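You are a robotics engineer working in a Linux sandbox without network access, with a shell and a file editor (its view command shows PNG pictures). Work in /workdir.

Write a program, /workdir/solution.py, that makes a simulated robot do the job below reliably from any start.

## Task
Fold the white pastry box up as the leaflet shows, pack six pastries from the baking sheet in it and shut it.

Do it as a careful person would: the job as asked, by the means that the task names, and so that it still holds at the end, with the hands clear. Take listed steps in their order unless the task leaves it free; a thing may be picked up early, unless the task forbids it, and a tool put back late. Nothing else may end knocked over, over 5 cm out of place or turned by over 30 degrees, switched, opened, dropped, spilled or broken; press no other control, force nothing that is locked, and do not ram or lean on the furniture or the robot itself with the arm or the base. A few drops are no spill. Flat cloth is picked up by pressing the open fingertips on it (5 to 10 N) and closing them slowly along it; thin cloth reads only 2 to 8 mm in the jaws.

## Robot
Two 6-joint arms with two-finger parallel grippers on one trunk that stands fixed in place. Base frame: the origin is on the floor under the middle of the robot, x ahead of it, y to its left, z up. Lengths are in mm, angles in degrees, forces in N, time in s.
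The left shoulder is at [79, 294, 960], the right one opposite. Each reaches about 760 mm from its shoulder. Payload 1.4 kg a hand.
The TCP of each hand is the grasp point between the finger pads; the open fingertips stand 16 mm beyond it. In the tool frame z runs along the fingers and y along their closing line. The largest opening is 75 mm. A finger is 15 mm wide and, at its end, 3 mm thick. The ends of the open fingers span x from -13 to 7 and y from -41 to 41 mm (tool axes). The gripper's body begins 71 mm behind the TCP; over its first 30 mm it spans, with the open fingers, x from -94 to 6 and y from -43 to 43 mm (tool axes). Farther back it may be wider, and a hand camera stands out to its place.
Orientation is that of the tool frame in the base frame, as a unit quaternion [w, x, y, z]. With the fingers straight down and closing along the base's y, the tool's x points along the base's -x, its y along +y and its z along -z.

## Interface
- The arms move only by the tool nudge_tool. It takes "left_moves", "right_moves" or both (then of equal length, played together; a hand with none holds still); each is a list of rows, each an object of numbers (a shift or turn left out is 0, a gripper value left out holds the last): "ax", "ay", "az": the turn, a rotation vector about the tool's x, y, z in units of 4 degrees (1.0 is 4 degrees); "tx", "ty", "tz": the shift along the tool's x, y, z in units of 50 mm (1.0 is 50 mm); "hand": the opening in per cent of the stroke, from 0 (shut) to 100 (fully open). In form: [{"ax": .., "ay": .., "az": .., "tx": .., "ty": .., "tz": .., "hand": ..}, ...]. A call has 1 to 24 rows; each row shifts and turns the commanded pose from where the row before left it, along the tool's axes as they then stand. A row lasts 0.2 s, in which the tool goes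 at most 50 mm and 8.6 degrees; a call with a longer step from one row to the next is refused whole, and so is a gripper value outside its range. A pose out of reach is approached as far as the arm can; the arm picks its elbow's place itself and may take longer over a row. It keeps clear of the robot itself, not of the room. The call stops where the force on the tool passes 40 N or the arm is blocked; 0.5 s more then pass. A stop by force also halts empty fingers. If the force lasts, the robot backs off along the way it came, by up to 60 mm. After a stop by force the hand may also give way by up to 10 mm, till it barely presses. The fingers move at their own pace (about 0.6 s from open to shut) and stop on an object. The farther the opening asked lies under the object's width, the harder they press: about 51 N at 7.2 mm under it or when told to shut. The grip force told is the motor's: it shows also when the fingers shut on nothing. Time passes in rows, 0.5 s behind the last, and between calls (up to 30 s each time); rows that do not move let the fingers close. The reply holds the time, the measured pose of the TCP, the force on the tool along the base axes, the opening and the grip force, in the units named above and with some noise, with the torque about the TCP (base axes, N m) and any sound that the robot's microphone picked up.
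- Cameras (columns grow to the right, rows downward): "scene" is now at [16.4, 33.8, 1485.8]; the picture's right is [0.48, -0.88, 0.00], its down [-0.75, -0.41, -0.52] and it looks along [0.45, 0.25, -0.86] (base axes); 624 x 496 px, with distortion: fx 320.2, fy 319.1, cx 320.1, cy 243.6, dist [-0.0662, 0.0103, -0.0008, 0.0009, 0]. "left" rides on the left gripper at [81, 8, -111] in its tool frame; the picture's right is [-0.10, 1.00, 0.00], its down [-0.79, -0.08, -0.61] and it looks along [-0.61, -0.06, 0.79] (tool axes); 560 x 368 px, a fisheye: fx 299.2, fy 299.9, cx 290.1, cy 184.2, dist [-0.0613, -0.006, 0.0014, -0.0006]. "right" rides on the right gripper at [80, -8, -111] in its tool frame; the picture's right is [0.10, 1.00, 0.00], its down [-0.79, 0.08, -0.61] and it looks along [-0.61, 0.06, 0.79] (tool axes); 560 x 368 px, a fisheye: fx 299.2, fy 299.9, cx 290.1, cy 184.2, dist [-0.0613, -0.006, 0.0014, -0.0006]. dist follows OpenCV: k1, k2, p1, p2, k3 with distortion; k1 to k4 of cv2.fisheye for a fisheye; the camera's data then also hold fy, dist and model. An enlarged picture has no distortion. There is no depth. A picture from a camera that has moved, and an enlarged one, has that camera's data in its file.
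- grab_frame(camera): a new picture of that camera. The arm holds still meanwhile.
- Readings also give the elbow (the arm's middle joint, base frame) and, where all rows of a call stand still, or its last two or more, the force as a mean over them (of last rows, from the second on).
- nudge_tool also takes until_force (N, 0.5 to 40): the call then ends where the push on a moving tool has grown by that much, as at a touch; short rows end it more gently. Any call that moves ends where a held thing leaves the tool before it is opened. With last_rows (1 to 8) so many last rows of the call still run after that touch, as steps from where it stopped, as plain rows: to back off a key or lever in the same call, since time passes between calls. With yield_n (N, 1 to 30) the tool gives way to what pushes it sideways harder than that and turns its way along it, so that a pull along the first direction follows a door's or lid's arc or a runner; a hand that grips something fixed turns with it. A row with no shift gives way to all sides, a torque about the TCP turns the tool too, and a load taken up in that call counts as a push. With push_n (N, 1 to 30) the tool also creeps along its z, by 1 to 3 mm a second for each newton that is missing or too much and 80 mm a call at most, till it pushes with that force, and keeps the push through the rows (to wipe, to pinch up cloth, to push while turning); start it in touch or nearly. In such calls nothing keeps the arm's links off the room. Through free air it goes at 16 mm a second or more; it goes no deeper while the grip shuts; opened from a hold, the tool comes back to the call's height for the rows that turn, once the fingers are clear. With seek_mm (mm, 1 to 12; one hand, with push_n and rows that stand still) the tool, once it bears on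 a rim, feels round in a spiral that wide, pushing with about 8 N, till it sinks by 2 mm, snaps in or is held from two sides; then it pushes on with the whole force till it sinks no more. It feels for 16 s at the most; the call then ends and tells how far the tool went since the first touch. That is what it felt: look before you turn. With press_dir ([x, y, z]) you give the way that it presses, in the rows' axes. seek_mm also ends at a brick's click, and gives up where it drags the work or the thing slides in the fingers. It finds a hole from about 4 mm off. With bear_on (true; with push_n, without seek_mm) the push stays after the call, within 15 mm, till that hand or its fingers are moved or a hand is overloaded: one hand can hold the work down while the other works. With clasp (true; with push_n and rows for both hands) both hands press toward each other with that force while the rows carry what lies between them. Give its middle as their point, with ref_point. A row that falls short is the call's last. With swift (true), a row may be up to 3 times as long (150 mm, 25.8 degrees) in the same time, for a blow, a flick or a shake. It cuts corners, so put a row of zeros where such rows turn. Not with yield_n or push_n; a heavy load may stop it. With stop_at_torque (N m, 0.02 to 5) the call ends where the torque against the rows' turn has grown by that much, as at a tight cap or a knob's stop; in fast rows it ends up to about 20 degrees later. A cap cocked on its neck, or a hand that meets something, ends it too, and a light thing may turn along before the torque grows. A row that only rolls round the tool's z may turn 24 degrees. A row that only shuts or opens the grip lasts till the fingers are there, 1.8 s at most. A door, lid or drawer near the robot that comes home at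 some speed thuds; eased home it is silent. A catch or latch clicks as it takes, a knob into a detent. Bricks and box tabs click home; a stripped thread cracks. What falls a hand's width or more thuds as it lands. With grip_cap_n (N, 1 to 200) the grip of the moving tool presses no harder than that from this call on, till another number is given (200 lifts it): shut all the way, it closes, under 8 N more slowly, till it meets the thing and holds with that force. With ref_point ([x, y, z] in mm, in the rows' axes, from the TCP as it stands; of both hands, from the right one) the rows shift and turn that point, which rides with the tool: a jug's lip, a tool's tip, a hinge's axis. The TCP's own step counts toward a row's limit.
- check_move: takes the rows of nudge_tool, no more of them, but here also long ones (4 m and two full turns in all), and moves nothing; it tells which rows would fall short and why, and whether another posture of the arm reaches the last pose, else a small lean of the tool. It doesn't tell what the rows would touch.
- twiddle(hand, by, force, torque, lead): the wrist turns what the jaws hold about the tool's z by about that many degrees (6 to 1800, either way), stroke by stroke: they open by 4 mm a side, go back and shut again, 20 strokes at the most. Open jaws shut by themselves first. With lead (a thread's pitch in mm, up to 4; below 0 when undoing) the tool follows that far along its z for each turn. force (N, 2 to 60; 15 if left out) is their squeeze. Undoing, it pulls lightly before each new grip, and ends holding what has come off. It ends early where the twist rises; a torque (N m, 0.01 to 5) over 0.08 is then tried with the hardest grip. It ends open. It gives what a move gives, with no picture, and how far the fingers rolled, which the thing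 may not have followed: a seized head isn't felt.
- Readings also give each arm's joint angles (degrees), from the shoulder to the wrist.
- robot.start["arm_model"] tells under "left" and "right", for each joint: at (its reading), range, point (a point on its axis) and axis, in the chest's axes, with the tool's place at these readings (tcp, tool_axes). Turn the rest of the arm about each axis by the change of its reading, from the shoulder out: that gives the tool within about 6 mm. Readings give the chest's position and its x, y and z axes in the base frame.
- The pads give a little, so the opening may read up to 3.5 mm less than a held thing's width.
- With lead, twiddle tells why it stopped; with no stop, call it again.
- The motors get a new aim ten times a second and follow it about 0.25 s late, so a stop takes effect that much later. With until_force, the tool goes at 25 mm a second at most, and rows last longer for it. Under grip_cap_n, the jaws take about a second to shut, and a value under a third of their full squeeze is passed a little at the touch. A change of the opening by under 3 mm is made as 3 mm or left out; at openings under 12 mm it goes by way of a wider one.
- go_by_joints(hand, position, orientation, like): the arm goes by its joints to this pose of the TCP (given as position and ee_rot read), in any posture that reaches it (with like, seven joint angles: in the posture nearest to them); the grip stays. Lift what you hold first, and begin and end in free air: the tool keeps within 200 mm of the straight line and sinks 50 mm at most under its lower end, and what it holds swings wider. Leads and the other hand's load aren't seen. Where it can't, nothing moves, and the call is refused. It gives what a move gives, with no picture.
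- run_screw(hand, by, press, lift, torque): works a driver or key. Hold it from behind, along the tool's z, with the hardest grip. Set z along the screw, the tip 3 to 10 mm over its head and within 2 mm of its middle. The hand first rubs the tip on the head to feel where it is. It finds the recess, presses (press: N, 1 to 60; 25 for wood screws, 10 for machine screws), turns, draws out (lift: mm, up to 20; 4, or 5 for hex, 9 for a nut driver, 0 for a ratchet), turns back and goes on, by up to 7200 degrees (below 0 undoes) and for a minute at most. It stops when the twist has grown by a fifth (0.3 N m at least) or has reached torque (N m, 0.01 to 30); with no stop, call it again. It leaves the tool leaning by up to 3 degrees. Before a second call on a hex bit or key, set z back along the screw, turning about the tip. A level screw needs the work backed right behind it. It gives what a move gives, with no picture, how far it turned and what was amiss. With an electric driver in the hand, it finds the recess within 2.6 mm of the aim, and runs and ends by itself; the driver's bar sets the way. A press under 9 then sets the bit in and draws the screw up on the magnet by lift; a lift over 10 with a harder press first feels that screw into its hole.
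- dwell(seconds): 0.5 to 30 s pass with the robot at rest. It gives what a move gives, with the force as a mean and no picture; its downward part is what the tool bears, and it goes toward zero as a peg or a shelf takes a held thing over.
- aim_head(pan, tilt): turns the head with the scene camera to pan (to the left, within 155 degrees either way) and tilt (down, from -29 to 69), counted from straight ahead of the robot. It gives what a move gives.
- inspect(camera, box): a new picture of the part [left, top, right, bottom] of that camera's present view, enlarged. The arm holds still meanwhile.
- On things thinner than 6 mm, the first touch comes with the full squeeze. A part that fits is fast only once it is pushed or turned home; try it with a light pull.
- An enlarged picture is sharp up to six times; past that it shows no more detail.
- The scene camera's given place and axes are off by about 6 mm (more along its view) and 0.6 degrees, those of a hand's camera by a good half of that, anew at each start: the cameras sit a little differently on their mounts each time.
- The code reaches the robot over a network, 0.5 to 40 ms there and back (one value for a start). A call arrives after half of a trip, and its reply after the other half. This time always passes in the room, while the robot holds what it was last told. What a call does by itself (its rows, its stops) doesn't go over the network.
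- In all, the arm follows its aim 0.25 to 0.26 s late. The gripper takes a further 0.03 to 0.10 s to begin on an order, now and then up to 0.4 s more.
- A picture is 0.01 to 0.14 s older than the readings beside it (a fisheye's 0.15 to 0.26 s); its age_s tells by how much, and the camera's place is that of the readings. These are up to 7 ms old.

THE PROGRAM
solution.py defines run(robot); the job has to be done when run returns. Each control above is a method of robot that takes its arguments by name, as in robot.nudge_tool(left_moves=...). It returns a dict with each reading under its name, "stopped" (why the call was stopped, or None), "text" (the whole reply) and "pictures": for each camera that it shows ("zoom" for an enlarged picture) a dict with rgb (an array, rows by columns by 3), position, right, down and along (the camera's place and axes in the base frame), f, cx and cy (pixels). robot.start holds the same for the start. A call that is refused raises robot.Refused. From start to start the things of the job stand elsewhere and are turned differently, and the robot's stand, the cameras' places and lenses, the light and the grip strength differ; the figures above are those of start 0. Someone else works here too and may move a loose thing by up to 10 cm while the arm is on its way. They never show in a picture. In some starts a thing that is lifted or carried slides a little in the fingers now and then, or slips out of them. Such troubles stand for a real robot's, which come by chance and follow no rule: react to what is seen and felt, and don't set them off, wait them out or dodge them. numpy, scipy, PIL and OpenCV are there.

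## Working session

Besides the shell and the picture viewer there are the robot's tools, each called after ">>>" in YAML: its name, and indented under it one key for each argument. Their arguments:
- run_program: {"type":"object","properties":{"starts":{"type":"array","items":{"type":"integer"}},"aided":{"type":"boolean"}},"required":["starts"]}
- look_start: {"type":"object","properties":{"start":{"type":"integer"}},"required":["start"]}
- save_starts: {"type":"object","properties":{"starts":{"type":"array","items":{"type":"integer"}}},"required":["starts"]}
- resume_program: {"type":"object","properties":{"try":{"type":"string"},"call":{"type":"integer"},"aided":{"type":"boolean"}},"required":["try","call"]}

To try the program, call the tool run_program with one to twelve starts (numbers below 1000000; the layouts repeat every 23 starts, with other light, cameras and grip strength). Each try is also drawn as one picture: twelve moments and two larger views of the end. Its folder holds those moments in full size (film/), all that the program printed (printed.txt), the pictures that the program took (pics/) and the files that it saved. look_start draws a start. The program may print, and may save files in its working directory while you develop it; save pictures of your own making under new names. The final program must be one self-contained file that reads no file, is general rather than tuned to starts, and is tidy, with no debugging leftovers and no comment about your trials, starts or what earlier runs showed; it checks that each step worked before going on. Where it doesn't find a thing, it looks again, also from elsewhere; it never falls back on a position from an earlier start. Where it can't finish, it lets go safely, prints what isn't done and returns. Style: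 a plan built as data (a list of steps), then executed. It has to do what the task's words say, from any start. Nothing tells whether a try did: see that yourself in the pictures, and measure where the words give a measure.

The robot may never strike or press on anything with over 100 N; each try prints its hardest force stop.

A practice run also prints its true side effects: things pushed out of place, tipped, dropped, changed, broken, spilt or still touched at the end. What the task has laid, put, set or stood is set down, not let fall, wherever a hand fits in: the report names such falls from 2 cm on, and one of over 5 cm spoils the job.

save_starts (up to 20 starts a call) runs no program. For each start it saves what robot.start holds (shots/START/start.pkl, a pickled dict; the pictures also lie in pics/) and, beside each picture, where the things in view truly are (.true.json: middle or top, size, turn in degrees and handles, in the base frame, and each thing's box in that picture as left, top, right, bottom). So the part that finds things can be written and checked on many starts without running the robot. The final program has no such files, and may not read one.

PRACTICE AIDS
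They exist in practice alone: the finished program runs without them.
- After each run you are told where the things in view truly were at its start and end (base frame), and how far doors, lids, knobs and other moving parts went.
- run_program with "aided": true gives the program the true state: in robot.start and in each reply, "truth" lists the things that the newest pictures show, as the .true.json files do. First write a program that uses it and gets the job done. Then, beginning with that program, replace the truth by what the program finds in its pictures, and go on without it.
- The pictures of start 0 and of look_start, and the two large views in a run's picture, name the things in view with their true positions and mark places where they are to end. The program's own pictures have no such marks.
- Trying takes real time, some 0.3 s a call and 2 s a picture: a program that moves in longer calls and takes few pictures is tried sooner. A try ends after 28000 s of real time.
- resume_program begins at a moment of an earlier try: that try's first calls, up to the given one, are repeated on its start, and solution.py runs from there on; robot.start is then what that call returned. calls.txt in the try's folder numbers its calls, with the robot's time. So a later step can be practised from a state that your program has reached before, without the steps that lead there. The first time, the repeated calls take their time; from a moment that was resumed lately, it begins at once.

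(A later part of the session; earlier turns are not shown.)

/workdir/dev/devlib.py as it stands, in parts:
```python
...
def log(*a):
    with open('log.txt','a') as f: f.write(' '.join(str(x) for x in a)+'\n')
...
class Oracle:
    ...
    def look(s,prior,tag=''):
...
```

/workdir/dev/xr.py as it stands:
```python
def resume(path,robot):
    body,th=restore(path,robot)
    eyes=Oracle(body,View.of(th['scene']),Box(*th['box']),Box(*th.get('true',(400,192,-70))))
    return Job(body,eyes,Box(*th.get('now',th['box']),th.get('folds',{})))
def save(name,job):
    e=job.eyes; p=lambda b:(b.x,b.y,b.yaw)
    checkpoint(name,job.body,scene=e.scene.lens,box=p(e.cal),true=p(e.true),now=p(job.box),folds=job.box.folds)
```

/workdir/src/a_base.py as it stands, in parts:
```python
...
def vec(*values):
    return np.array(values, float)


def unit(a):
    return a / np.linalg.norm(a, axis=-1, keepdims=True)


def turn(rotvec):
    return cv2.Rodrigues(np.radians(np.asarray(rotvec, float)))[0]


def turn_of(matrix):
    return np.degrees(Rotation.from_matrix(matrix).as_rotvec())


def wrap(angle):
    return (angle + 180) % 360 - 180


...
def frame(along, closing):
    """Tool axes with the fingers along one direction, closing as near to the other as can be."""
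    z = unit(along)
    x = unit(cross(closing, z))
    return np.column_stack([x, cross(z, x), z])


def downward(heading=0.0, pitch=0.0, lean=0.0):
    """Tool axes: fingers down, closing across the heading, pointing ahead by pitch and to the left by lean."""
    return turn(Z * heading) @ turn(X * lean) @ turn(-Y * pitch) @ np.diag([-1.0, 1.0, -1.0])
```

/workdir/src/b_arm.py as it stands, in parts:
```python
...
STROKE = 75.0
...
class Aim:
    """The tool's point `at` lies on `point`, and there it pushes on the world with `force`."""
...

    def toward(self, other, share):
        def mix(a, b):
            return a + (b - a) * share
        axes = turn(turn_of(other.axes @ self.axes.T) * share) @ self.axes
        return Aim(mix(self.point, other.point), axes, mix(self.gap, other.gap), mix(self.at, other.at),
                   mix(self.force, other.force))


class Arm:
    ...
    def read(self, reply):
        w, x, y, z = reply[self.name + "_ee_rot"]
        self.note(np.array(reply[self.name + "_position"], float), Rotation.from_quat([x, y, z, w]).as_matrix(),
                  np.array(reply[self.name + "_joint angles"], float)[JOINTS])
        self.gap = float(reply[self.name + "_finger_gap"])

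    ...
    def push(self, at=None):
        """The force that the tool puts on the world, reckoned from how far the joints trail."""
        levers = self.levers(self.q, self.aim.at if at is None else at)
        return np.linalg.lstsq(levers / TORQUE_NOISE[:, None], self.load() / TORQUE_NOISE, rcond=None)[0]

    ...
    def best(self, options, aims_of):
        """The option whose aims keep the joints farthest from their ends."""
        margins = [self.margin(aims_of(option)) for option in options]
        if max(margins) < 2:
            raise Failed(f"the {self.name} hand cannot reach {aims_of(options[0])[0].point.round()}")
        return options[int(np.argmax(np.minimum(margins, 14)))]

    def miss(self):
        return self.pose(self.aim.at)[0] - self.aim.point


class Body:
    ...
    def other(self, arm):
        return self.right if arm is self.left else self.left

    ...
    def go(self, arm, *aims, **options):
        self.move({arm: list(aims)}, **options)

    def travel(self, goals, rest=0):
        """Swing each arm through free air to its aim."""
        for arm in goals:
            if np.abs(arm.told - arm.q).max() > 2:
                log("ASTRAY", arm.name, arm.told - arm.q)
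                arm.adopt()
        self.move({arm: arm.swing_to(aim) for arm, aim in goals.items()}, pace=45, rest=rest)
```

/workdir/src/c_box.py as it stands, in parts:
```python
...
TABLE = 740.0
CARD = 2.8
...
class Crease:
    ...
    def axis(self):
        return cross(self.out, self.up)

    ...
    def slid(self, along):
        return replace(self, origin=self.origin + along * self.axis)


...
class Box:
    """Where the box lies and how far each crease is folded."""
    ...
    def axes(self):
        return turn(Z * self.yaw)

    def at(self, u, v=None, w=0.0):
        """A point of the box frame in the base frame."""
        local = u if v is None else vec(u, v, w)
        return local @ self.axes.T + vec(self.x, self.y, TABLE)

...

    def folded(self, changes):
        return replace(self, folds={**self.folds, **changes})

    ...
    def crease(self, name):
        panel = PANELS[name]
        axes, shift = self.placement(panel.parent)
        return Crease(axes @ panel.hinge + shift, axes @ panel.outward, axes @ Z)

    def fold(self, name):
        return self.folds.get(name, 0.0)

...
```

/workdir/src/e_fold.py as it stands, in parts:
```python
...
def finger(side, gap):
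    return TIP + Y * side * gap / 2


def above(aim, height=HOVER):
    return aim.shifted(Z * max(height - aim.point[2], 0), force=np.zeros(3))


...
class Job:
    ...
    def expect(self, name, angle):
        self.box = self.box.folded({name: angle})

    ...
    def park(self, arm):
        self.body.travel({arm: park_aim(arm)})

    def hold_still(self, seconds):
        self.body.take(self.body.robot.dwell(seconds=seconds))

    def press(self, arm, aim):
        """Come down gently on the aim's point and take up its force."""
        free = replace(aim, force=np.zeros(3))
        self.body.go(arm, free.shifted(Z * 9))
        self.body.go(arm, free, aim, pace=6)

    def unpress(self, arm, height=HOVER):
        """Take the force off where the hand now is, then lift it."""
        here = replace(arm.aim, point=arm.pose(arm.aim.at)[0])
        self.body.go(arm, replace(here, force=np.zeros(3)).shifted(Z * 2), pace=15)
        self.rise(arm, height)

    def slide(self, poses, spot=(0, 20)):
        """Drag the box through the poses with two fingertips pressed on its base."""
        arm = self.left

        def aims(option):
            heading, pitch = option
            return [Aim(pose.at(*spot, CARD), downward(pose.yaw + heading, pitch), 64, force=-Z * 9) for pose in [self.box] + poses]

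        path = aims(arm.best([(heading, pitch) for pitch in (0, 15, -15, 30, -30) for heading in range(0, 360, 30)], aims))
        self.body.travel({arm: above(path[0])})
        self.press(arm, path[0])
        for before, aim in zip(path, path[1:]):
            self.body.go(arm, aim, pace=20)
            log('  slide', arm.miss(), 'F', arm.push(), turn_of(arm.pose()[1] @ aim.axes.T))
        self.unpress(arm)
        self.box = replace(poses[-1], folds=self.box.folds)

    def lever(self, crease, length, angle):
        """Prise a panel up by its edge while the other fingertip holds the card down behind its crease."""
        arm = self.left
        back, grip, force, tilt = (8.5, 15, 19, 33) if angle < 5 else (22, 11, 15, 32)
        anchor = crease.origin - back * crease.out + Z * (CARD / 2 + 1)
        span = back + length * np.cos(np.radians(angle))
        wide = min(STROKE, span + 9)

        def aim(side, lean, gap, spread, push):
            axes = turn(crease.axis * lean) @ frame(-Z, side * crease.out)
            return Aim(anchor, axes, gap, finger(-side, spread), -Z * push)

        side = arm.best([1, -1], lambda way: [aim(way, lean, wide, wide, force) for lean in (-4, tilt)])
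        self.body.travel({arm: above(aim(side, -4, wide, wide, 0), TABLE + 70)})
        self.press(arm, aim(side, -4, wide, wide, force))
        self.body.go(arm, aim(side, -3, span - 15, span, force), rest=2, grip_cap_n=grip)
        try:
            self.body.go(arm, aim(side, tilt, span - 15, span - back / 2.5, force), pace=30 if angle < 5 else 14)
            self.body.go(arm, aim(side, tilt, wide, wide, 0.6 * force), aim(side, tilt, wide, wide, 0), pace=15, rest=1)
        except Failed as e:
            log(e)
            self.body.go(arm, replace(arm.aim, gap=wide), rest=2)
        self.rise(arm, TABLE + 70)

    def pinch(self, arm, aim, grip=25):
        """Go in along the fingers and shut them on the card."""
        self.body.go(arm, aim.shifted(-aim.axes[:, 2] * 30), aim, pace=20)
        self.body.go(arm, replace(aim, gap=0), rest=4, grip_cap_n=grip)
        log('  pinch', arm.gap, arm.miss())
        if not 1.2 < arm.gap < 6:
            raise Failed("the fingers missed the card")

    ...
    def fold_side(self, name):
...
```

```bash
cd /workdir; cat src/d_see.py; cat dev/off.py dev/mont.py
```

```text
# ---------------------------------------------------------------- cameras

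@dataclass
class View:
    """A picture with its camera's place and axes (columns: right, down, along)."""
    lens: dict
    place: np.ndarray
    axes: np.ndarray
    hidden: np.ndarray = None       # pixels where the robot itself may show

    @classmethod
    def of(cls, picture):
        axes = np.column_stack([picture["right"], picture["down"], picture["along"]])
        return cls(picture, np.array(picture["position"], float), Rotation.from_matrix(axes).as_matrix())

    @property
    def rgb(self):
        return self.lens["rgb"]

    def moved(self, change):
        return replace(self, place=self.place + change[:3], axes=turn(change[3:]) @ self.axes)

    def pixels(self, points):
        lens, local = self.lens, (np.asarray(points, float) - self.place) @ self.axes
        depth = np.maximum(local[..., 2], 1.0)
        x, y = local[..., 0] / depth, local[..., 1] / depth
        if lens.get("model") == "fisheye":
            radius = np.maximum(np.hypot(local[..., 0], local[..., 1]), 1e-9)
            angle = np.minimum(np.arctan2(radius, local[..., 2]), 1.6)
            scale = angle * (1 + sum(k * angle ** (2 * i + 2) for i, k in enumerate(lens["dist"]))) / radius
            x, y = local[..., 0] * scale, local[..., 1] * scale
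        elif lens.get("model") == "radial":
            k1, k2, p1, p2, k3 = lens["dist"]
            square = x * x + y * y
            gain = 1 + k1 * square + k2 * square ** 2 + k3 * square ** 3
            x, y = (x * gain + 2 * p1 * x * y + p2 * (square + 2 * x * x),
                    y * gain + 2 * p2 * x * y + p1 * (square + 2 * y * y))
        return np.stack([lens["f"] * x + lens["cx"], lens.get("fy", lens["f"]) * y + lens["cy"]], -1)


def sample(image, pixels, outside=None):
    columns, rows = np.ascontiguousarray(np.moveaxis(pixels, -1, 0), np.float32)
    if outside is None:
        return cv2.remap(image, columns, rows, cv2.INTER_LINEAR, borderMode=cv2.BORDER_REPLICATE)
    return cv2.remap(image, columns, rows, cv2.INTER_NEAREST, borderValue=outside)


def hand_parts(gap):
    """Corners of convex pieces that enclose the gripper, in the tool frame."""
    finger = [(6, 0, 16), (-5, 0, 16), (6, 2.5, 16), (-5, 2.5, 16), (6, 0, -12), (6, 6, -12), (-28, 6, -12), (-28, 0, -12)]
    root = finger[4:] + [(6, 25, -55), (6, 0, -65), (-65, 25, -52), (-90, 25, -65), (-90, 0, -65), (6, 25, -65)]
    parts = [(np.array(part, float) + vec(0, gap / 2, 0)) * vec(1, side, 1) for side in (1, -1) for part in (finger, root)]
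    return parts + [np.array([(x, y, z) for x in (-94, 8) for y in (-45, 45) for z in (-64, -100)], float)]


def filled(corners):
    first, second = np.triu_indices(len(corners), 1)
    return np.vstack([corners] + [corners[first] * t + corners[second] * (1 - t) for t in (0.25, 0.5, 0.75)])


def paint(view, parts, grow):
    mask = np.zeros(view.rgb.shape[:2], np.uint8)
    for corners in parts:
        pixels = np.clip(view.pixels(filled(corners)), -4000, 4000)
        cv2.fillConvexPoly(mask, cv2.convexHull(pixels.round().astype(np.int32)), 1)
    return cv2.dilate(mask, np.ones((2 * grow + 1, 2 * grow + 1), np.uint8))


def picture_normals(view, points, normals, tangents):
    """Pixels of edge points, and the edges' normals there."""
    pixels = view.pixels(points)
    along = view.pixels(points + tangents) - pixels
    across = unit(np.stack([-along[:, 1], along[:, 0]], -1) + 1e-9)
    return pixels, across * np.sign(((view.pixels(points + normals) - pixels) * across).sum(1))[:, None]


def find_steps(image, hidden, pixels, across, reach):
    """How far along its normal each point's step from bright to dark lies, and whether there is one."""
    offsets = np.arange(-reach - 1, reach + 1.01, 0.5)
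    line = pixels[:, None] + offsets[None, :, None] * across[:, None]
    beside = np.stack([-across[:, 1], across[:, 0]], -1)[:, None]
    profile = sum(sample(image, line + k * beside) for k in (-1.5, 0, 1.5)) / 3
    blocked = sample(hidden, line, 1)[:, 2:-2] > 0
    drop = profile[:, :-4] - profile[:, 4:]
    clear = (drop / (profile[:, :-4] + profile[:, 4:] + 20) > 0.06) & ~blocked
    offsets, index = offsets[2:-2], np.arange(len(pixels))
    best = np.clip(np.argmax(drop * clear * np.exp(-0.5 * (offsets / reach) ** 2), 1), 1, len(offsets) - 2)
    before, peak, after = drop[index, best - 1], drop[index, best], drop[index, best + 1]
    fraction = np.clip((before - after) / (2 * np.minimum(before - 2 * peak + after, -1e-6)), -1, 1)
    return offsets[best] + 0.5 * fraction, clear[index, best] & ~blocked[:, len(offsets) // 2]


def fit_outline(view, place, spread, reaches):
    """Fit the flat blank's outline. place(values) gives the view and the box that the values stand for.

    Returns the values, their information matrix, and the numbers of matched and of found edge points.
    """
    image = cv2.GaussianBlur(view.rgb[..., 2].astype(np.float32), (0, 0), 0.6)
    values, prior = np.zeros(len(spread)), np.asarray(spread, float) ** -2

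    def project(trial):
        seen, box = place(trial)
        return seen.pixels(box.at(FLAT_POINTS))

    for reach in reaches:
        seen, box = place(values)
        normals = FLAT_NORMALS @ box.axes.T
        pixels, across = picture_normals(seen, box.at(FLAT_POINTS), normals, cross(Z, normals))
        offsets, found = find_steps(image, view.hidden, pixels, across, reach)
        slopes = np.stack([((project(values + 0.01 * e) - pixels) * across).sum(1) / 0.01 for e in np.eye(len(values))], 1)
        slopes, offsets, change = slopes[found], offsets[found], np.zeros(len(values))
        for scale in reach / vec(2, 4, 6, 8):
            weights = (1 + ((offsets - slopes @ change) / max(scale, 0.4)) ** 2) ** -1.5 / max(scale, 0.7) ** 2 / 3
            information = slopes.T @ (slopes * weights[:, None]) + np.diag(prior)
            change = np.linalg.solve(information, slopes.T @ (weights * offsets) - values * prior)
        values = values + change
    return values, information, int((np.abs(offsets - slopes @ change) < 1).sum()), int(found.sum())


def fit_view(view, box, spread, reaches=(28, 20, 14, 9, 5, 3, 2, 2)):
    """Where the camera must be for the flat blank to show as it does."""
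    change, *rest = fit_outline(view, lambda values: (view.moved(values), box), spread, reaches)
    return (view.moved(change), *rest)


@dataclass
class HandShot:
    """A hand camera's picture with what is needed to place it once the arm's errors are known."""
    arm: Arm
    angles: np.ndarray
    read: View

    def view(self, offset, mount):
        tcp, axes = self.arm.chain(self.angles + offset)[:2]
        place, frame = self.arm.camera
        return replace(self.read, place=tcp + axes @ (place + mount[:3]), axes=axes @ turn(mount[3:]) @ frame)


def hand_shot(body, arm):
    view = View.of(body.robot.grab_frame(camera=arm.name)["pictures"][arm.name])
    axes = view.axes @ arm.camera[1].T
    tcp = view.place - axes @ arm.camera[0]
    view.hidden = paint(view, [part @ axes.T + tcp for part in hand_parts(arm.gap)], 9)
    arm.note(tcp, axes, arm.q)
    return HandShot(arm, arm.true_angles() - arm.offset, view)


def fit_arms(arms, sightings, box, known):
    """Joint offsets and camera mounts from views of the blank that were fitted with the blank at `box`."""
    spread = np.r_[np.tile([1, 0.8, 0.8, 2, 1.5, 2, 3, 3, 3, 0.3, 0.3, 0.3], 2), 15, 15, 2]

    def split(values):
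        errors = {arm: (values[12 * i:12 * i + 6], values[12 * i + 6:12 * i + 12]) for i, arm in enumerate(arms)}
        return errors, Box(*(vec(box.x, box.y, box.yaw) + values[24:]))

    def misfit(values):
        errors, true_box = split(values)
        parts = [values / spread]
        for shot, fitted, root in sightings:
            view = shot.view(*errors[shot.arm])
            shift = box.at(true_box.local(view.place)) - fitted.place
            parts.append(root @ np.r_[shift, turn_of(box.axes @ true_box.axes.T @ view.axes @ fitted.axes.T)])
        return np.concatenate(parts)

    result = least_squares(misfit, known, x_scale=spread, loss="soft_l1", f_scale=2.0, max_nfev=12)
    errors, true_box = split(result.x)
    return result.x, errors, true_box, np.sqrt(np.mean(np.r_[0, result.fun[len(spread):]] ** 2))

"offline: the program's parts with an ideal robot"
import sys,os,glob
sys.path.insert(0,'/workdir/dev')
from fake import Fake
os.makedirs('/tmp/dry',exist_ok=True); os.chdir('/tmp/dry')
for f in sorted(glob.glob('/workdir/src/[a-z]_*.py'))+['/workdir/dev/devlib.py']: exec(compile(open(f).read(),f,'exec'))
def offline(n=20): return Body(Counted(Fake(n)))
import sys,glob
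from PIL import Image,ImageDraw
def mont(files,cols=3,out='/tmp/m.png',scale=1.0):
    ims=[Image.open(f).convert('RGB') for f in files]
    w=int(max(i.width for i in ims)*scale);h=int(max(i.height for i in ims)*scale)
    W=Image.new('RGB',(w*cols,h*((len(ims)+cols-1)//cols)))
    for k,(i,f) in enumerate(zip(ims,files)):
        i=i.resize((int(i.width*scale),int(i.height*scale)),Image.LANCZOS); ImageDraw.Draw(i).text((3,3),f.split('/')[-1],fill=(255,255,0))
        W.paste(i,(w*(k%cols),h*(k//cols)))
    W.save(out)
if __name__=='__main__':
    run=sorted(glob.glob('/workdir/runs/*'))[-1] if sys.argv[1]=='-' else glob.glob('/workdir/runs/%s*'%sys.argv[1])[0]
    cols=int(sys.argv[2]); scale=float(sys.argv[3]); files=[]
    for pat in sys.argv[4:]:
        files+=[f for f in sorted(glob.glob(run+'/pics/'+pat+'.png')) if '/000_' not in f or pat.startswith('000')] or sorted(glob.glob(run+'/'+pat+'.png'))
    mont(files,cols,scale=scale); print(run,len(files))
```

View /workdir/start0/pics/000_scene.png

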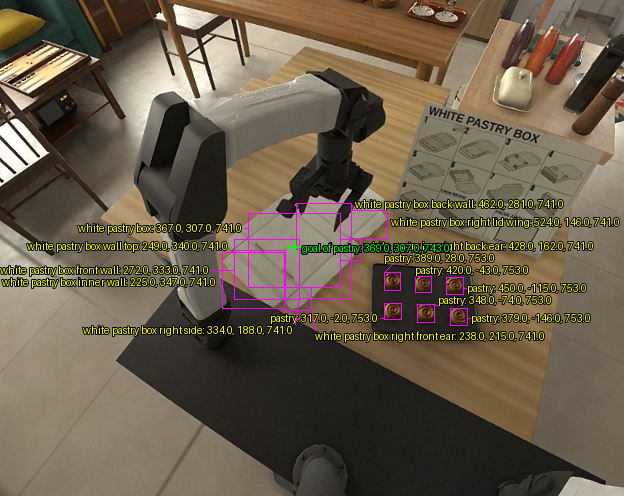

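```bash
cd /workdir; cat > dev/x2.py <<'EOF'
def run(robot):
    job=resume('/workdir/runs/020_start20/ck_cal.pkl',robot)
    job.look('start')
    job.slide([Box(400,290,-70),Box(400,290,-92)]); job.look('slid')
    for n in('right side','left side'): job.fold_side(n)
    job.look('sides'); save('sides',job)
    job.slide([Box(400,290,-60),Box(390,260,-30),Box(380,220,-5)]); job.look('slid')
    job.park(job.left)
    save('A',job)
EOF
dev/mk xr.py x2.py; python3 dev/fake.py 20; cat /tmp/dry/log.txt | cut -c1-150
```

```text
built
dry ok 59 calls 355 rows 100 s; cpu 1.6
look start
  slide [-13.5  -5.  -17.7] F [-0.2  0.2  0.2] [-2.3  2.2 -0.1]
  slide [-18.1  -7.4 -17.9] F [-0.2  0.4 -0.4] [-2.3  3.2 -0.5]
look slid
look right side
  !! call 11: hands 556 table 7 plate 95
  !! call 13: hands 602 table -3 plate 95
  !! call 14: hands 638 table 5 plate 95
look right side
  !! call 20: hands 614 table 6 plate 95
look right side
  pinch 2.5 [-1.5  3.8 -4.2]
look bent
look left side
  !! call 34: hands 668 table -2 plate 95
  !! call 35: hands 662 table 6 plate 95
look left side
  !! call 41: hands 658 table 6 plate 95
look left side
  pinch 2.5 [-1.7 -3.8 -4.2]
look bent
look sides
CHECKPOINT sides call 93
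  slide [-11.9  -4.8 -19.7] F [0.3 0.1 0.4] [-2.   2.6  0.6]
  slide [ -6.9  -3.8 -15.9] F [-0.3  0.2 -0.3] [-0.9  0.7  0.1]
  slide [ -4.8   0.8 -14.8] F [-0.3 -0.  -0.2] [0.5 0.2 0.1]
look slid
CHECKPOINT A call 102
```

>>> resume_program:
  try: "020_start20"
  call: 42
  aided: true

```text
start 20: the program crashed; ended at 119 s after 34 calls; force stops 0; side effects: none; picture: runs/031_start20/film.png
truly, at the start (base frame, mm): white pastry box middle [400.0, 192.0, 741.0], turned -70.0 degrees; pastry middle [473.0, -276.0, 753.0], turned -50.0 degrees; white pastry box inside top [402.0, 192.0, 743.0], turned -70.0 degrees; pastry middle [435.0, -173.0, 753.0], turned -81.0 degrees; pastry middle [539.0, -135.0, 753.0], turned -74.0 degrees; pastry middle [468.0, -102.0, 753.0], turned 19.0 degrees; pastry middle [402.0, -243.0, 753.0], turned 92.0 degrees; pastry middle [506.0, -205.0, 753.0], turned 41.0 degrees; white pastry box inner wall middle [261.0, 142.0, 741.0], turned to -0.0 degrees (shut 90.0, open 0.0); white pastry box wall top middle [284.0, 150.0, 741.0], turned to -0.0 degrees (shut 90.0, open 0.0); white pastry box front wall middle [307.0, 159.0, 741.0], turned to -0.0 degrees (shut 90.0, open 0.0); white pastry box right front ear middle [347.0, 42.0, 741.0], turned to 0.0 degrees (shut 90.0, open 0.0); white pastry box right side middle [441.0, 76.0, 741.0], turned to 0.0 degrees (shut 90.0, open 0.0); white pastry box left front ear middle [264.0, 274.0, 741.0], turned to -0.0 degrees (shut 90.0, open 0.0); white pastry box left side middle [359.0, 308.0, 741.0], turned to 0.0 degrees (shut 90.0, open 0.0); white pastry box back wall middle [493.0, 225.0, 741.0], turned to -0.0 degrees (shut 90.0, open 0.0)
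truly, at the end (base frame, mm): white pastry box middle [404.0, 246.0, 742.0], turned -72.0 degrees; pastry middle [473.0, -276.0, 753.0], turned -50.0 degrees; white pastry box inside top [405.0, 247.0, 743.0], turned -72.0 degrees; pastry middle [435.0, -173.0, 753.0], turned -81.0 degrees; pastry middle [539.0, -135.0, 753.0], turned -74.0 degrees; pastry middle [468.0, -102.0, 753.0], turned 19.0 degrees; pastry middle [402.0, -243.0, 753.0], turned 92.0 degrees; pastry middle [506.0, -205.0, 753.0], turned 41.0 degrees; white pastry box right side middle [442.0, 131.0, 750.0], turned to 22.3 degrees (shut 90.0, open 0.0); white pastry box right front ear middle [346.0, 100.0, 750.0], turned to 0.0 degrees (shut 90.0, open 0.0); white pastry box right back ear middle [534.0, 162.0, 750.0], turned to 0.1 degrees (shut 90.0, open 0.0); white pastry box front wall middle [310.0, 216.0, 742.0], turned to 0.0 degrees (shut 90.0, open 0.0); white pastry box wall top middle [287.0, 208.0, 742.0], turned to -0.0 degrees (shut 90.0, open 0.0); white pastry box inner wall middle [263.0, 200.0, 742.0], turned to 0.0 degrees (shut 90.0, open 0.0); white pastry box back wall middle [497.0, 277.0, 742.0], turned to 0.0 degrees (shut 90.0, open 0.0); white pastry box right lid wing middle [623.0, 200.0, 742.0], turned to 0.0 degrees (shut 90.0, open 0.0)
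truly, parts that move: white pastry box inner wall turns from 90 (shut) to 0 (open) degrees: -0 at the start, -0 to -0 on the way, 0 at the end; white pastry box wall top turns from 90 (shut) to 0 (open) degrees: -0 at the start, -0 to -0 on the way, -0 at the end; white pastry box front wall turns from 90 (shut) to 0 (open) degrees: -0 at the start, -0 to -0 on the way, 0 at the end; white pastry box right front ear turns from 90 (shut) to 0 (open) degrees: 0 at the start, 0 to 0 on the way, 0 at the end; white pastry box right side turns from 90 (shut) to 0 (open) degrees: 0 at the start, 0 to 52.8 on the way, 22.3 at the end; white pastry box left front ear turns from 90 (shut) to 0 (open) degrees: -0 at the start, -0 to 0.1 on the way, 0.1 at the end; white pastry box left side turns from 90 (shut) to 0 (open) degrees: 0 at the start, 0 to 0 on the way, 0 at the end; white pastry box back wall turns from 90 (shut) to 0 (open) degrees: -0 at the start, -0 to -0 on the way, 0 at the end
Traceback (most recent call last):
  File "solution.py", line 918, in run
    for n in('right side','left side'): job.fold_side(n)
                                        ~~~~~~~~~~~~~^^^
  File "solution.py", line 799, in fold_side
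    self.bend(crease, 43.1, box.fold(name), 139)
    ~~~~~~~~~^^^^^^^^^^^^^^^^^^^^^^^^^^^^^^^^^^^
  File "solution.py", line 780, in bend
    side, first = arm.best([(side, max(angle, least)) for least in (45, 52, 60) for side in (1, -1)], aims)
                  ~~~~~~~~^^^^^^^^^^^^^^^^^^^^^^^^^^^^^^^^^^^^^^^^^^^^^^^^^^^^^^^^^^^^^^^^^^^^^^^^^^^^^^^^^
  File "solution.py", line 276, in best
    raise Failed(f"the {self.name} hand cannot reach {aims_of(options[0])[0].point.round()}")
<run_path>.Failed: the left hand cannot reach [433.  77. 779.]
```

```bash
cd /workdir; cut -c1-200 $(ls -d runs/*|tail -1)/log.txt; cd dev; python3 mont.py - 3 0.7 '*_zoom'
```

```text
[43 70s] start: [404.7 185.  -71.4] tilt 0 
  slide [ 12.  -29.9   1.8] F [ -0.5   5.  -10.2] [-6.3 -2.4 -1.1]
  slide [  8.8 -29.1   2.8] F [ -0.2   5.2 -10.5] [-6.7 -2.1 -0.5]
[51 84s] slid: [408.  236.9 -72.4] tilt 0 
[52 84s] right side: [408.  236.9 -72.4] tilt 0 
[60 98s] right side: [408.2 235.6 -72.4] tilt 0 rs=9
[68 108s] right side: [409.  239.4 -72.8] tilt 0 rs=10
[76 119s] right side: [409.4 239.7 -73. ] tilt 0 rs=22
/workdir/runs/031_start20 6
```

View /tmp/m.png

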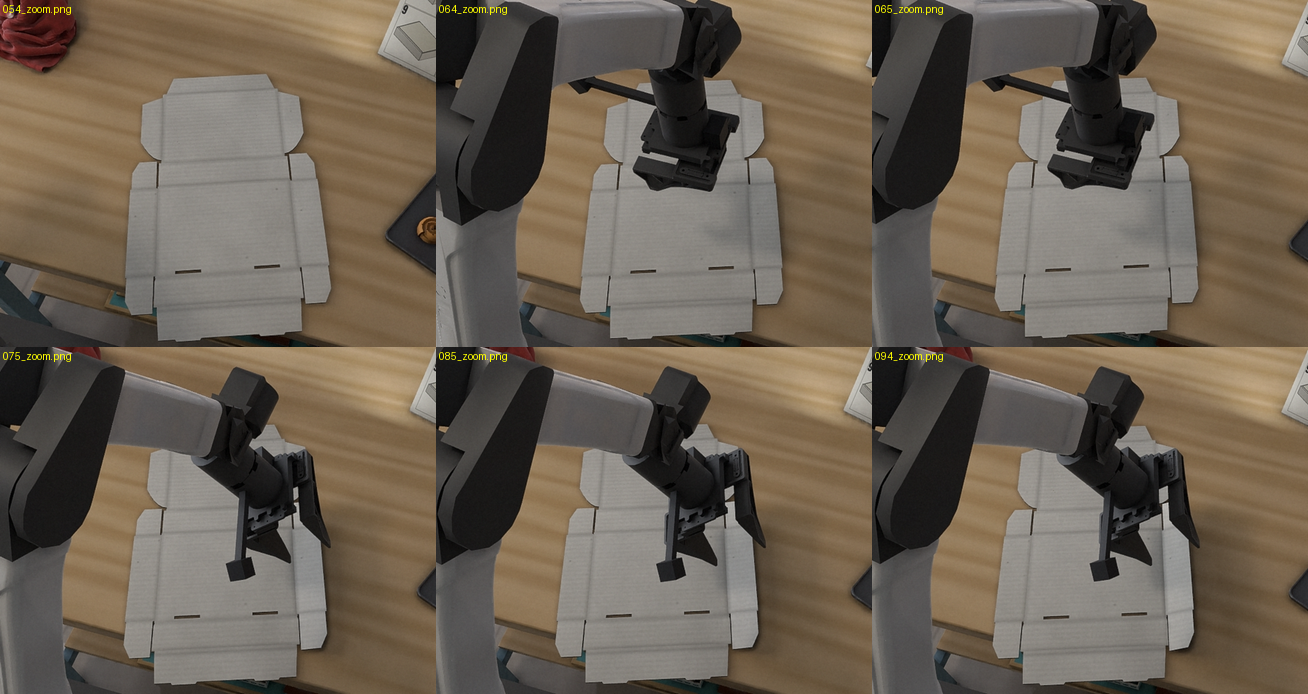

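```bash
cd /workdir; python3 - <<'EOF'
import re
s=open('src/e_fold.py').read()
a=s.index('    def slide('); b=s.index('    def lever(')
s=s[:a]+'''    def slide(self, goal, spot, way, gap, force=6, drag=0.45):
        """Drag the flat blank to the goal with two fingertips pressed on it."""
        arm = self.left
        poses = [self.box.toward(goal, share) for share in np.linspace(0, 1, 7)]
        points = np.array([pose.at(*spot, CARD) for pose in poses])
        pulls = drag * force * unit(np.gradient(points, axis=0) + 1e-9)

        def aims(option):
            heading, pitch = option
            return [Aim(point, downward(pose.yaw + heading, pitch), gap, force=pull - Z * force)
                    for pose, point, pull in zip(poses, points, pulls)]

        path = aims(arm.best([(way + heading, pitch) for pitch in (0, 15, -15, 30, -30) for heading in (90, -90)], aims))
        self.body.travel({arm: above(path[0], TABLE + 50)})
        self.press(arm, replace(path[0], force=-Z * force))
        self.body.go(arm, *path, pace=20)
        log('  slide', arm.miss(), 'F', arm.push(), turn_of(arm.pose()[1] @ path[-1].axes.T))
        self.unpress(arm, TABLE + 50)
        self.box = goal

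'''+s[b:]
open('src/e_fold.py','w').write(s)
s=open('src/c_box.py').read()
s=s.replace('''    def folded(self''','''    def toward(self, other, share):
        return replace(self, x=self.x + (other.x - self.x) * share, y=self.y + (other.y - self.y) * share,
                       yaw=self.yaw + wrap(other.yaw - self.yaw) * share)

    def folded(self''')
open('src/c_box.py','w').write(s)
EOF
cat > dev/x2.py <<'EOF'
def run(robot):
    job=resume('/workdir/runs/020_start20/ck_cal.pkl',robot)
    job.look('start')
    for goal,spot,way,gap,f in [((400,290,-92),(123,0),90,64,6),((380,280,-50),(123,0),90,64,6),((380,280,-92),(124,-100),90,36,6),((380,280,-50),(124,-100),90,36,4),((380,280,-92),(-124,-100),90,36,9),((380,280,-50),(0,-147),0,70,6),((400,290,-92),(-123,0),90,70,4)]:
        job.slide(Box(*goal),spot,way,gap,f); job.look(f'slid {goal} {spot} {f}')
EOF
dev/mk xr.py x2.py; python3 dev/fake.py 20; grep '!!' /tmp/dry/log.txt | cut -c1-150
```

```text
built
dry ok 43 calls 240 rows 70 s; cpu 1.1
  !! call 27: hands 598 table 43 plate 9
  !! call 28: hands 599 table 26 plate 9
  !! call 33: hands 658 table 55 plate -23
  !! call 34: hands 658 table 43 plate -30
  !! call 35: hands 539 table 43 plate -28
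```

>>> resume_program:
  try: "020_start20"
  call: 42
  aided: true

```text
start 20: the program ran to its end; ended at 137 s after 51 calls; force stops 0; side effects: none; picture: runs/032_start20/film.png
truly, at the start (base frame, mm): white pastry box middle [400.0, 192.0, 741.0], turned -70.0 degrees; pastry middle [473.0, -276.0, 753.0], turned -50.0 degrees; white pastry box inside top [402.0, 192.0, 743.0], turned -70.0 degrees; pastry middle [435.0, -173.0, 753.0], turned -81.0 degrees; pastry middle [539.0, -135.0, 753.0], turned -74.0 degrees; pastry middle [468.0, -102.0, 753.0], turned 19.0 degrees; pastry middle [402.0, -243.0, 753.0], turned 92.0 degrees; pastry middle [506.0, -205.0, 753.0], turned 41.0 degrees; white pastry box inner wall middle [261.0, 142.0, 741.0], turned to -0.0 degrees (shut 90.0, open 0.0); white pastry box wall top middle [284.0, 150.0, 741.0], turned to -0.0 degrees (shut 90.0, open 0.0); white pastry box front wall middle [307.0, 159.0, 741.0], turned to -0.0 degrees (shut 90.0, open 0.0); white pastry box right front ear middle [347.0, 42.0, 741.0], turned to 0.0 degrees (shut 90.0, open 0.0); white pastry box right side middle [441.0, 76.0, 741.0], turned to 0.0 degrees (shut 90.0, open 0.0); white pastry box left front ear middle [264.0, 274.0, 741.0], turned to -0.0 degrees (shut 90.0, open 0.0); white pastry box left side middle [359.0, 308.0, 741.0], turned to 0.0 degrees (shut 90.0, open 0.0); white pastry box back wall middle [493.0, 225.0, 741.0], turned to -0.0 degrees (shut 90.0, open 0.0)
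truly, at the end (base frame, mm): white pastry box middle [397.0, 278.0, 742.0], turned -90.0 degrees; pastry middle [473.0, -276.0, 753.0], turned -50.0 degrees; white pastry box inside top [399.0, 278.0, 743.0], turned -90.0 degrees; pastry middle [435.0, -173.0, 753.0], turned -81.0 degrees; pastry middle [539.0, -135.0, 753.0], turned -74.0 degrees; pastry middle [468.0, -102.0, 753.0], turned 19.0 degrees; pastry middle [402.0, -243.0, 753.0], turned 92.0 degrees; pastry middle [506.0, -205.0, 753.0], turned 41.0 degrees; white pastry box left side middle [397.0, 401.0, 742.0], turned to -0.0 degrees (shut 90.0, open 0.0); white pastry box left back ear middle [495.0, 400.0, 742.0], turned to 0.2 degrees (shut 90.0, open 0.0); white pastry box left front ear middle [297.0, 400.0, 742.0], turned to 0.1 degrees (shut 90.0, open 0.0); white pastry box back wall middle [496.0, 278.0, 742.0], turned to -0.0 degrees (shut 90.0, open 0.0); white pastry box front wall middle [299.0, 278.0, 742.0], turned to 0.3 degrees (shut 90.0, open 0.0); white pastry box wall top middle [274.0, 278.0, 742.0], turned to -1.0 degrees (shut 90.0, open 0.0); white pastry box left lid wing middle [591.0, 391.0, 742.0], turned to 0.1 degrees (shut 90.0, open 0.0); white pastry box inner wall middle [250.0, 277.0, 741.0], turned to -1.2 degrees (shut 90.0, open 0.0)
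truly, parts that move: white pastry box inner wall turns from 90 (shut) to 0 (open) degrees: -0 at the start, -3.2 to -0 on the way, -1.2 at the end; white pastry box wall top turns from 90 (shut) to 0 (open) degrees: -0 at the start, -3.6 to -0 on the way, -1 at the end; white pastry box front wall turns from 90 (shut) to 0 (open) degrees: -0 at the start, -3.3 to 0.3 on the way, 0.3 at the end; white pastry box right front ear turns from 90 (shut) to 0 (open) degrees: 0 at the start, 0 to 0.1 on the way, 0 at the end; white pastry box right side turns from 90 (shut) to 0 (open) degrees: 0 at the start, -0.1 to 0.1 on the way, -0 at the end; white pastry box left front ear turns from 90 (shut) to 0 (open) degrees: -0 at the start, -0 to 0.1 on the way, 0.1 at the end; white pastry box left side turns from 90 (shut) to 0 (open) degrees: 0 at the start, -0.1 to 0.1 on the way, -0 at the end; white pastry box back wall turns from 90 (shut) to 0 (open) degrees: -0 at the start, -0.2 to 0.1 on the way, -0 at the end
```

```bash
cd /workdir; cut -c1-200 $(ls -d runs/*|tail -1)/log.txt
```

```text
[43 70s] start: [404.7 185.  -71.4] tilt 0 
  slide [-1.  -1.2  1.2] F [-1.   3.  -6.7] [-0.1  0.   0.2]
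[50 82s] slid (400, 290, -92) (123, 0) 6: [397.  246.1 -82.3] tilt 0 
  slide [-0.7  0.2  0.2] F [ 1.3  2.6 -6.1] [ 0.1  0.2 -0.1]
[57 89s] slid (380, 280, -50) (123, 0) 6: [406.2 273.5 -73. ] tilt 0 
  slide [ 2.  -1.4  0.9] F [-2.5  1.8 -6.4] [-0.2 -0.5 -0.3]
[64 97s] slid (380, 280, -92) (124, -100) 6: [384.4 285.7 -83.5] tilt 0 
  slide [-1.   2.5  0.4] F [ 2.  -0.6 -4.6] [ 0.9  0.5 -0.3]
[71 104s] slid (380, 280, -50) (124, -100) 4: [408.7 277.6 -72.3] tilt 0 
  slide [-3.  -4.2  0.8] F [  1.2   4.5 -10.1] [-1.3  0.6  0.4]
[79 118s] slid (380, 280, -92) (-124, -100) 9: [398.5 285.6 -84.2] tilt 0 
  slide [-27.8  26.    4.8] F [  1.8  -6.4 -14.6] [ 6.   6.  -0.5]
[86 128s] slid (380, 280, -50) (0, -147) 6: [407.1 239.4 -88. ] tilt 0 
  slide [-2.2  1.2  0.6] F [ 0.   1.7 -4.5] [0.1 0.2 0.2]
[93 137s] slid (400, 290, -92) (-123, 0) 4: [403.5 271.3 -91. ] tilt 0 
```

```bash
cd /workdir; python3 - <<'EOF'
s=open('src/e_fold.py').read()
a=s.index('    def slide('); b=s.index('    def pinch(')
s=s[:a]+'''    def lever(self, crease, length, angle, to=90, most=44, grip=9, force=16, assist=0.25, stay=3, peeks=False):
        """Prise a panel up by its edge while the other fingertip holds the card down behind its crease."""
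        arm = self.left
        back = 8.5 if angle < 5 else min(40, STROKE - 7 - length * np.cos(np.radians(angle)))
        anchor = crease.origin - back * crease.out + Z * (CARD / 2)

        def reach(fold):
            edge = crease.point(fold, length) - anchor
            return np.hypot(edge @ crease.out, edge[2]), np.arctan2(edge[2], edge @ crease.out)

        span, rise = reach(angle)
        level = -np.arcsin(CARD / span) if angle < 5 else 0.0
        height = span * np.sin(rise - level)
        stroke = [(np.degrees(rise - np.arcsin(height / span)), np.sqrt(span ** 2 - height ** 2))
                  for span, rise in map(reach, np.arange(angle, to + 1, 5))]
        stroke = [(lean, gap) for lean, gap in stroke if lean <= most]
        wide = min(STROKE, stroke[0][1] + 9)

        def aim(side, lean, gap, spread, push, inward=0.0):
            axes = turn(crease.axis * lean) @ frame(-Z, side * crease.out)
            return Aim(anchor + Z, axes, gap, finger(-side, spread), -push * (Z + inward * crease.out))

        first, (last, closed) = stroke[0][0] - 1, stroke[-1]
        side = arm.best([1, -1], lambda way: [aim(way, lean, wide, wide, force) for lean in (first, last)])
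        self.body.travel({arm: above(aim(side, first, wide, wide, 0), TABLE + 70)})
        self.press(arm, aim(side, first, wide, wide, force))
        self.body.go(arm, aim(side, first, stroke[0][1] - 9, stroke[0][1], force), rest=2, grip_cap_n=grip)
        log('  lever', angle, 'back', back, 'gap', arm.gap, 'exp', vec(*stroke[0]), arm.miss())
        path = [aim(side, lean, gap - 9, gap, force, assist) for lean, gap in stroke[1:]]
        for part in np.array_split(np.arange(len(path)), 3 if peeks else 1):
            self.body.go(arm, *[path[i] for i in part], pace=14)
            log('   ', angle + 5 * (part[-1] + 1), 'gap', arm.gap, 'exp', vec(*stroke[part[-1] + 1]), arm.miss(), arm.push())
            self.look('  in')
        if stay:
            self.hold_still(stay)
        self.body.go(arm, aim(side, last, STROKE, STROKE, 0.6 * force), aim(side, last, STROKE, STROKE, 0), pace=15, rest=1)
        self.rise(arm, TABLE + 70)

'''+s[b:]
open('src/e_fold.py','w').write(s)
EOF
cat > dev/x2.py <<'EOF'
def run(robot):
    job=resume('/workdir/runs/020_start20/ck_cal.pkl',robot)
    n='right side'
    for i in range(3):
        b=job.look('go'); a=b.fold(n); c=b.crease(n); c=c.slid(-25*np.sign(c.axis@(c.origin-job.left.points[0])))
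        if a<5: job.lever(c,43.1,a,to=45,most=36,grip=14,force=19,stay=2)
        else: job.lever(c,43.1,a,to=100,peeks=True)
        job.expect(n,a+17)
    job.look('end')
EOF
dev/mk xr.py x2.py; python3 dev/fake.py 20; grep -v look /tmp/dry/log.txt | cut -c1-150
```

```text
built
dry ok 26 calls 138 rows 41 s; cpu 0.3
  !! call 4: hands 461 table -16 plate 95
  !! call 5: hands 487 table -7 plate 95
  lever 0.0 back 8.5 gap 42.599972012565146 exp [-3.1 51.6] [ -3.5   8.2 -52.2]
  !! call 6: hands 498 table -22 plate 87
    45.0 gap 39.606795861477 exp [35.1 48.6] [-72.   72.5 -63.2] [-0.3  0.1 -0.7]
  !! call 7: hands 529 table -15 plate 95
  !! call 11: hands 475 table -1 plate 95
  !! call 12: hands 495 table 7 plate 95
  lever 17.0 back 26.783265017993173 gap 58.999999999999986 exp [ 0. 68.] [ -3.5   7.5 -40.6]
  !! call 13: hands 505 table 2 plate 95
    42.0 gap 54.92500829690263 exp [15.1 63.9] [-42.2  50.5 -39.9] [-0.2  0.2 -0.2]
  !! call 14: hands 547 table -5 plate 95
    67.0 gap 47.94249021323732 exp [30.1 56.9] [-55.   57.7 -48.3] [-0.3  0.1 -0.6]
  !! call 15: hands 582 table -26 plate 82
    87.0 gap 40.515252880583596 exp [42.4 49.5] [-61.5  56.3 -62.5] [0.  0.8 1.7]
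  !! call 16: hands 559 table -17 plate 95
  !! call 20: hands 479 table 0 plate 95
  !! call 21: hands 499 table 8 plate 95
  lever 34.0 back 32.2684806228777 gap 58.999999999999986 exp [ 0. 68.] [ -3.4   7.2 -39.8]
  !! call 22: hands 508 table 3 plate 95
    59.0 gap 51.94782470064784 exp [12.7 60.9] [-39.6  48.1 -38.6] [-0.2  0.2 -0.2]
  !! call 23: hands 547 table 4 plate 95
    79.0 gap 43.89385957643155 exp [22.1 52.9] [-49.5  54.7 -42.8] [-0.3  0.2 -0.4]
  !! call 24: hands 570 table -6 plate 93
    99.0 gap 33.79201202932934 exp [30.3 42.8] [-54.9  56.8 -48.8] [-0.3  0.1 -0.7]
  !! call 25: hands 540 table -1 plate 95
```

>>> resume_program:
  try: "020_start20"
  call: 42
  aided: true

```text
start 20: the program ran to its end; ended at 122 s after 39 calls; force stops 0; side effects: none; picture: runs/033_start20/film.png
truly, at the start (base frame, mm): white pastry box middle [400.0, 192.0, 741.0], turned -70.0 degrees; pastry middle [473.0, -276.0, 753.0], turned -50.0 degrees; white pastry box inside top [402.0, 192.0, 743.0], turned -70.0 degrees; pastry middle [435.0, -173.0, 753.0], turned -81.0 degrees; pastry middle [539.0, -135.0, 753.0], turned -74.0 degrees; pastry middle [468.0, -102.0, 753.0], turned 19.0 degrees; pastry middle [402.0, -243.0, 753.0], turned 92.0 degrees; pastry middle [506.0, -205.0, 753.0], turned 41.0 degrees; white pastry box inner wall middle [261.0, 142.0, 741.0], turned to -0.0 degrees (shut 90.0, open 0.0); white pastry box wall top middle [284.0, 150.0, 741.0], turned to -0.0 degrees (shut 90.0, open 0.0); white pastry box front wall middle [307.0, 159.0, 741.0], turned to -0.0 degrees (shut 90.0, open 0.0); white pastry box right front ear middle [347.0, 42.0, 741.0], turned to 0.0 degrees (shut 90.0, open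 0.0); white pastry box right side middle [441.0, 76.0, 741.0], turned to 0.0 degrees (shut 90.0, open 0.0); white pastry box left front ear middle [264.0, 274.0, 741.0], turned to -0.0 degrees (shut 90.0, open 0.0); white pastry box left side middle [359.0, 308.0, 741.0], turned to 0.0 degrees (shut 90.0, open 0.0); white pastry box back wall middle [493.0, 225.0, 741.0], turned to -0.0 degrees (shut 90.0, open 0.0)
truly, at the end (base frame, mm): white pastry box middle [397.0, 229.0, 742.0], turned -73.0 degrees; pastry middle [473.0, -276.0, 753.0], turned -50.0 degrees; white pastry box inside top [399.0, 229.0, 743.0], turned -73.0 degrees; pastry middle [435.0, -173.0, 753.0], turned -81.0 degrees; pastry middle [539.0, -135.0, 753.0], turned -74.0 degrees; pastry middle [468.0, -102.0, 753.0], turned 19.0 degrees; pastry middle [402.0, -243.0, 753.0], turned 92.0 degrees; pastry middle [506.0, -205.0, 753.0], turned 41.0 degrees; white pastry box right side middle [432.0, 115.0, 754.0], turned to 36.6 degrees (shut 90.0, open 0.0); white pastry box right front ear middle [336.0, 86.0, 754.0], turned to -0.0 degrees (shut 90.0, open 0.0); white pastry box right back ear middle [525.0, 144.0, 754.0], turned to 0.0 degrees (shut 90.0, open 0.0); white pastry box front wall middle [303.0, 200.0, 742.0], turned to 0.2 degrees (shut 90.0, open 0.0); white pastry box wall top middle [279.0, 192.0, 742.0], turned to -0.0 degrees (shut 90.0, open 0.0); white pastry box inner wall middle [256.0, 185.0, 742.0], turned to -0.0 degrees (shut 90.0, open 0.0); white pastry box back wall middle [491.0, 258.0, 742.0], turned to 0.0 degrees (shut 90.0, open 0.0); white pastry box right lid wing middle [616.0, 178.0, 742.0], turned to 0.0 degrees (shut 90.0, open 0.0)
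truly, parts that move: white pastry box inner wall turns from 90 (shut) to 0 (open) degrees: -0 at the start, -0 to -0 on the way, -0 at the end; white pastry box wall top turns from 90 (shut) to 0 (open) degrees: -0 at the start, -0 to -0 on the way, -0 at the end; white pastry box front wall turns from 90 (shut) to 0 (open) degrees: -0 at the start, -0 to 0.2 on the way, 0.2 at the end; white pastry box right front ear turns from 90 (shut) to 0 (open) degrees: 0 at the start, 0 to 0 on the way, -0 at the end; white pastry box right side turns from 90 (shut) to 0 (open) degrees: 0 at the start, 0 to 68.5 on the way, 36.6 at the end; white pastry box left front ear turns from 90 (shut) to 0 (open) degrees: -0 at the start, -0 to -0 on the way, -0 at the end; white pastry box left side turns from 90 (shut) to 0 (open) degrees: 0 at the start, 0 to 0 on the way, 0 at the end; white pastry box back wall turns from 90 (shut) to 0 (open) degrees: -0 at the start, -0 to -0 on the way, 0 at the end
```

```bash
cd /workdir; cut -c1-200 $(ls -d runs/*|tail -1)/log.txt; cd dev; python3 mont.py - 4 0.55 '*_zoom'
```

```text
[43 70s] go: [404.7 185.  -71.4] tilt 0 
  lever 0.0 back 8.5 gap 47.3 exp [-3.1 51.6] [-1.5 -2.3  1.7]
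    45.0 gap 39.7 exp [35.1 48.6] [-3.6 -2.5 -0.4] [ -2.1   6.1 -18. ]
[49 81s]   in: [404.9 185.3 -71.4] tilt 0 rs=11
[53 87s] go: [405.  185.8 -71.5] tilt 0 rs=11
  lever 10.7 back 25.64938846897018 gap 67.5 exp [ 0. 68.] [-0.5  1.4  1. ]
    35.7 gap 58.7 exp [15.6 64.8] [0.8 0.4 1.1] [ -1.5   4.2 -16.7]
[59 96s]   in: [405.1 188.1 -71.7] tilt 0 rs=35
    55.7 gap 52.1 exp [28.1 60.2] [ 0.3 -0.2  0.1] [ -1.7   4.4 -15.7]
[61 97s]   in: [404.7 191.1 -71.8] tilt 0 rs=49
    75.7 gap 42.4 exp [41.1 53.9] [-0.2 -1.9 -1.5] [ -1.8   5.3 -14.6]
[63 98s]   in: [404.  199.5 -72.8] tilt 0 rs=53
[67 104s] go: [404.  199.7 -72.6] tilt 0 rs=24
  lever 23.6 back 28.504766355867467 gap 66.3 exp [ 0. 68.] [-2.3  0.8  0.9]
    48.6 gap 55.3 exp [14.3 62.9] [-0.4 -0.1  0.4] [ -1.6   4.6 -16.1]
[73 113s]   in: [404.1 202.5 -72.8] tilt 0 rs=50
    73.6 gap 46.0 exp [28.3 54.8] [-0.1 -1.3  0.1] [ -1.8   4.8 -15.4]
[75 114s]   in: [404.1 208.8 -73.2] tilt 0 rs=63
    98.6 gap 35.9 exp [42. 44.] [ 0.6 -2.4  0.2] [ -1.8   5.3 -14.6]
[77 116s]   in: [402.4 221.2 -73.9] tilt 0 rs=68
[81 122s] end: [402.4 222.2 -73.9] tilt 0 rs=37
/workdir/runs/033_start20 11
```

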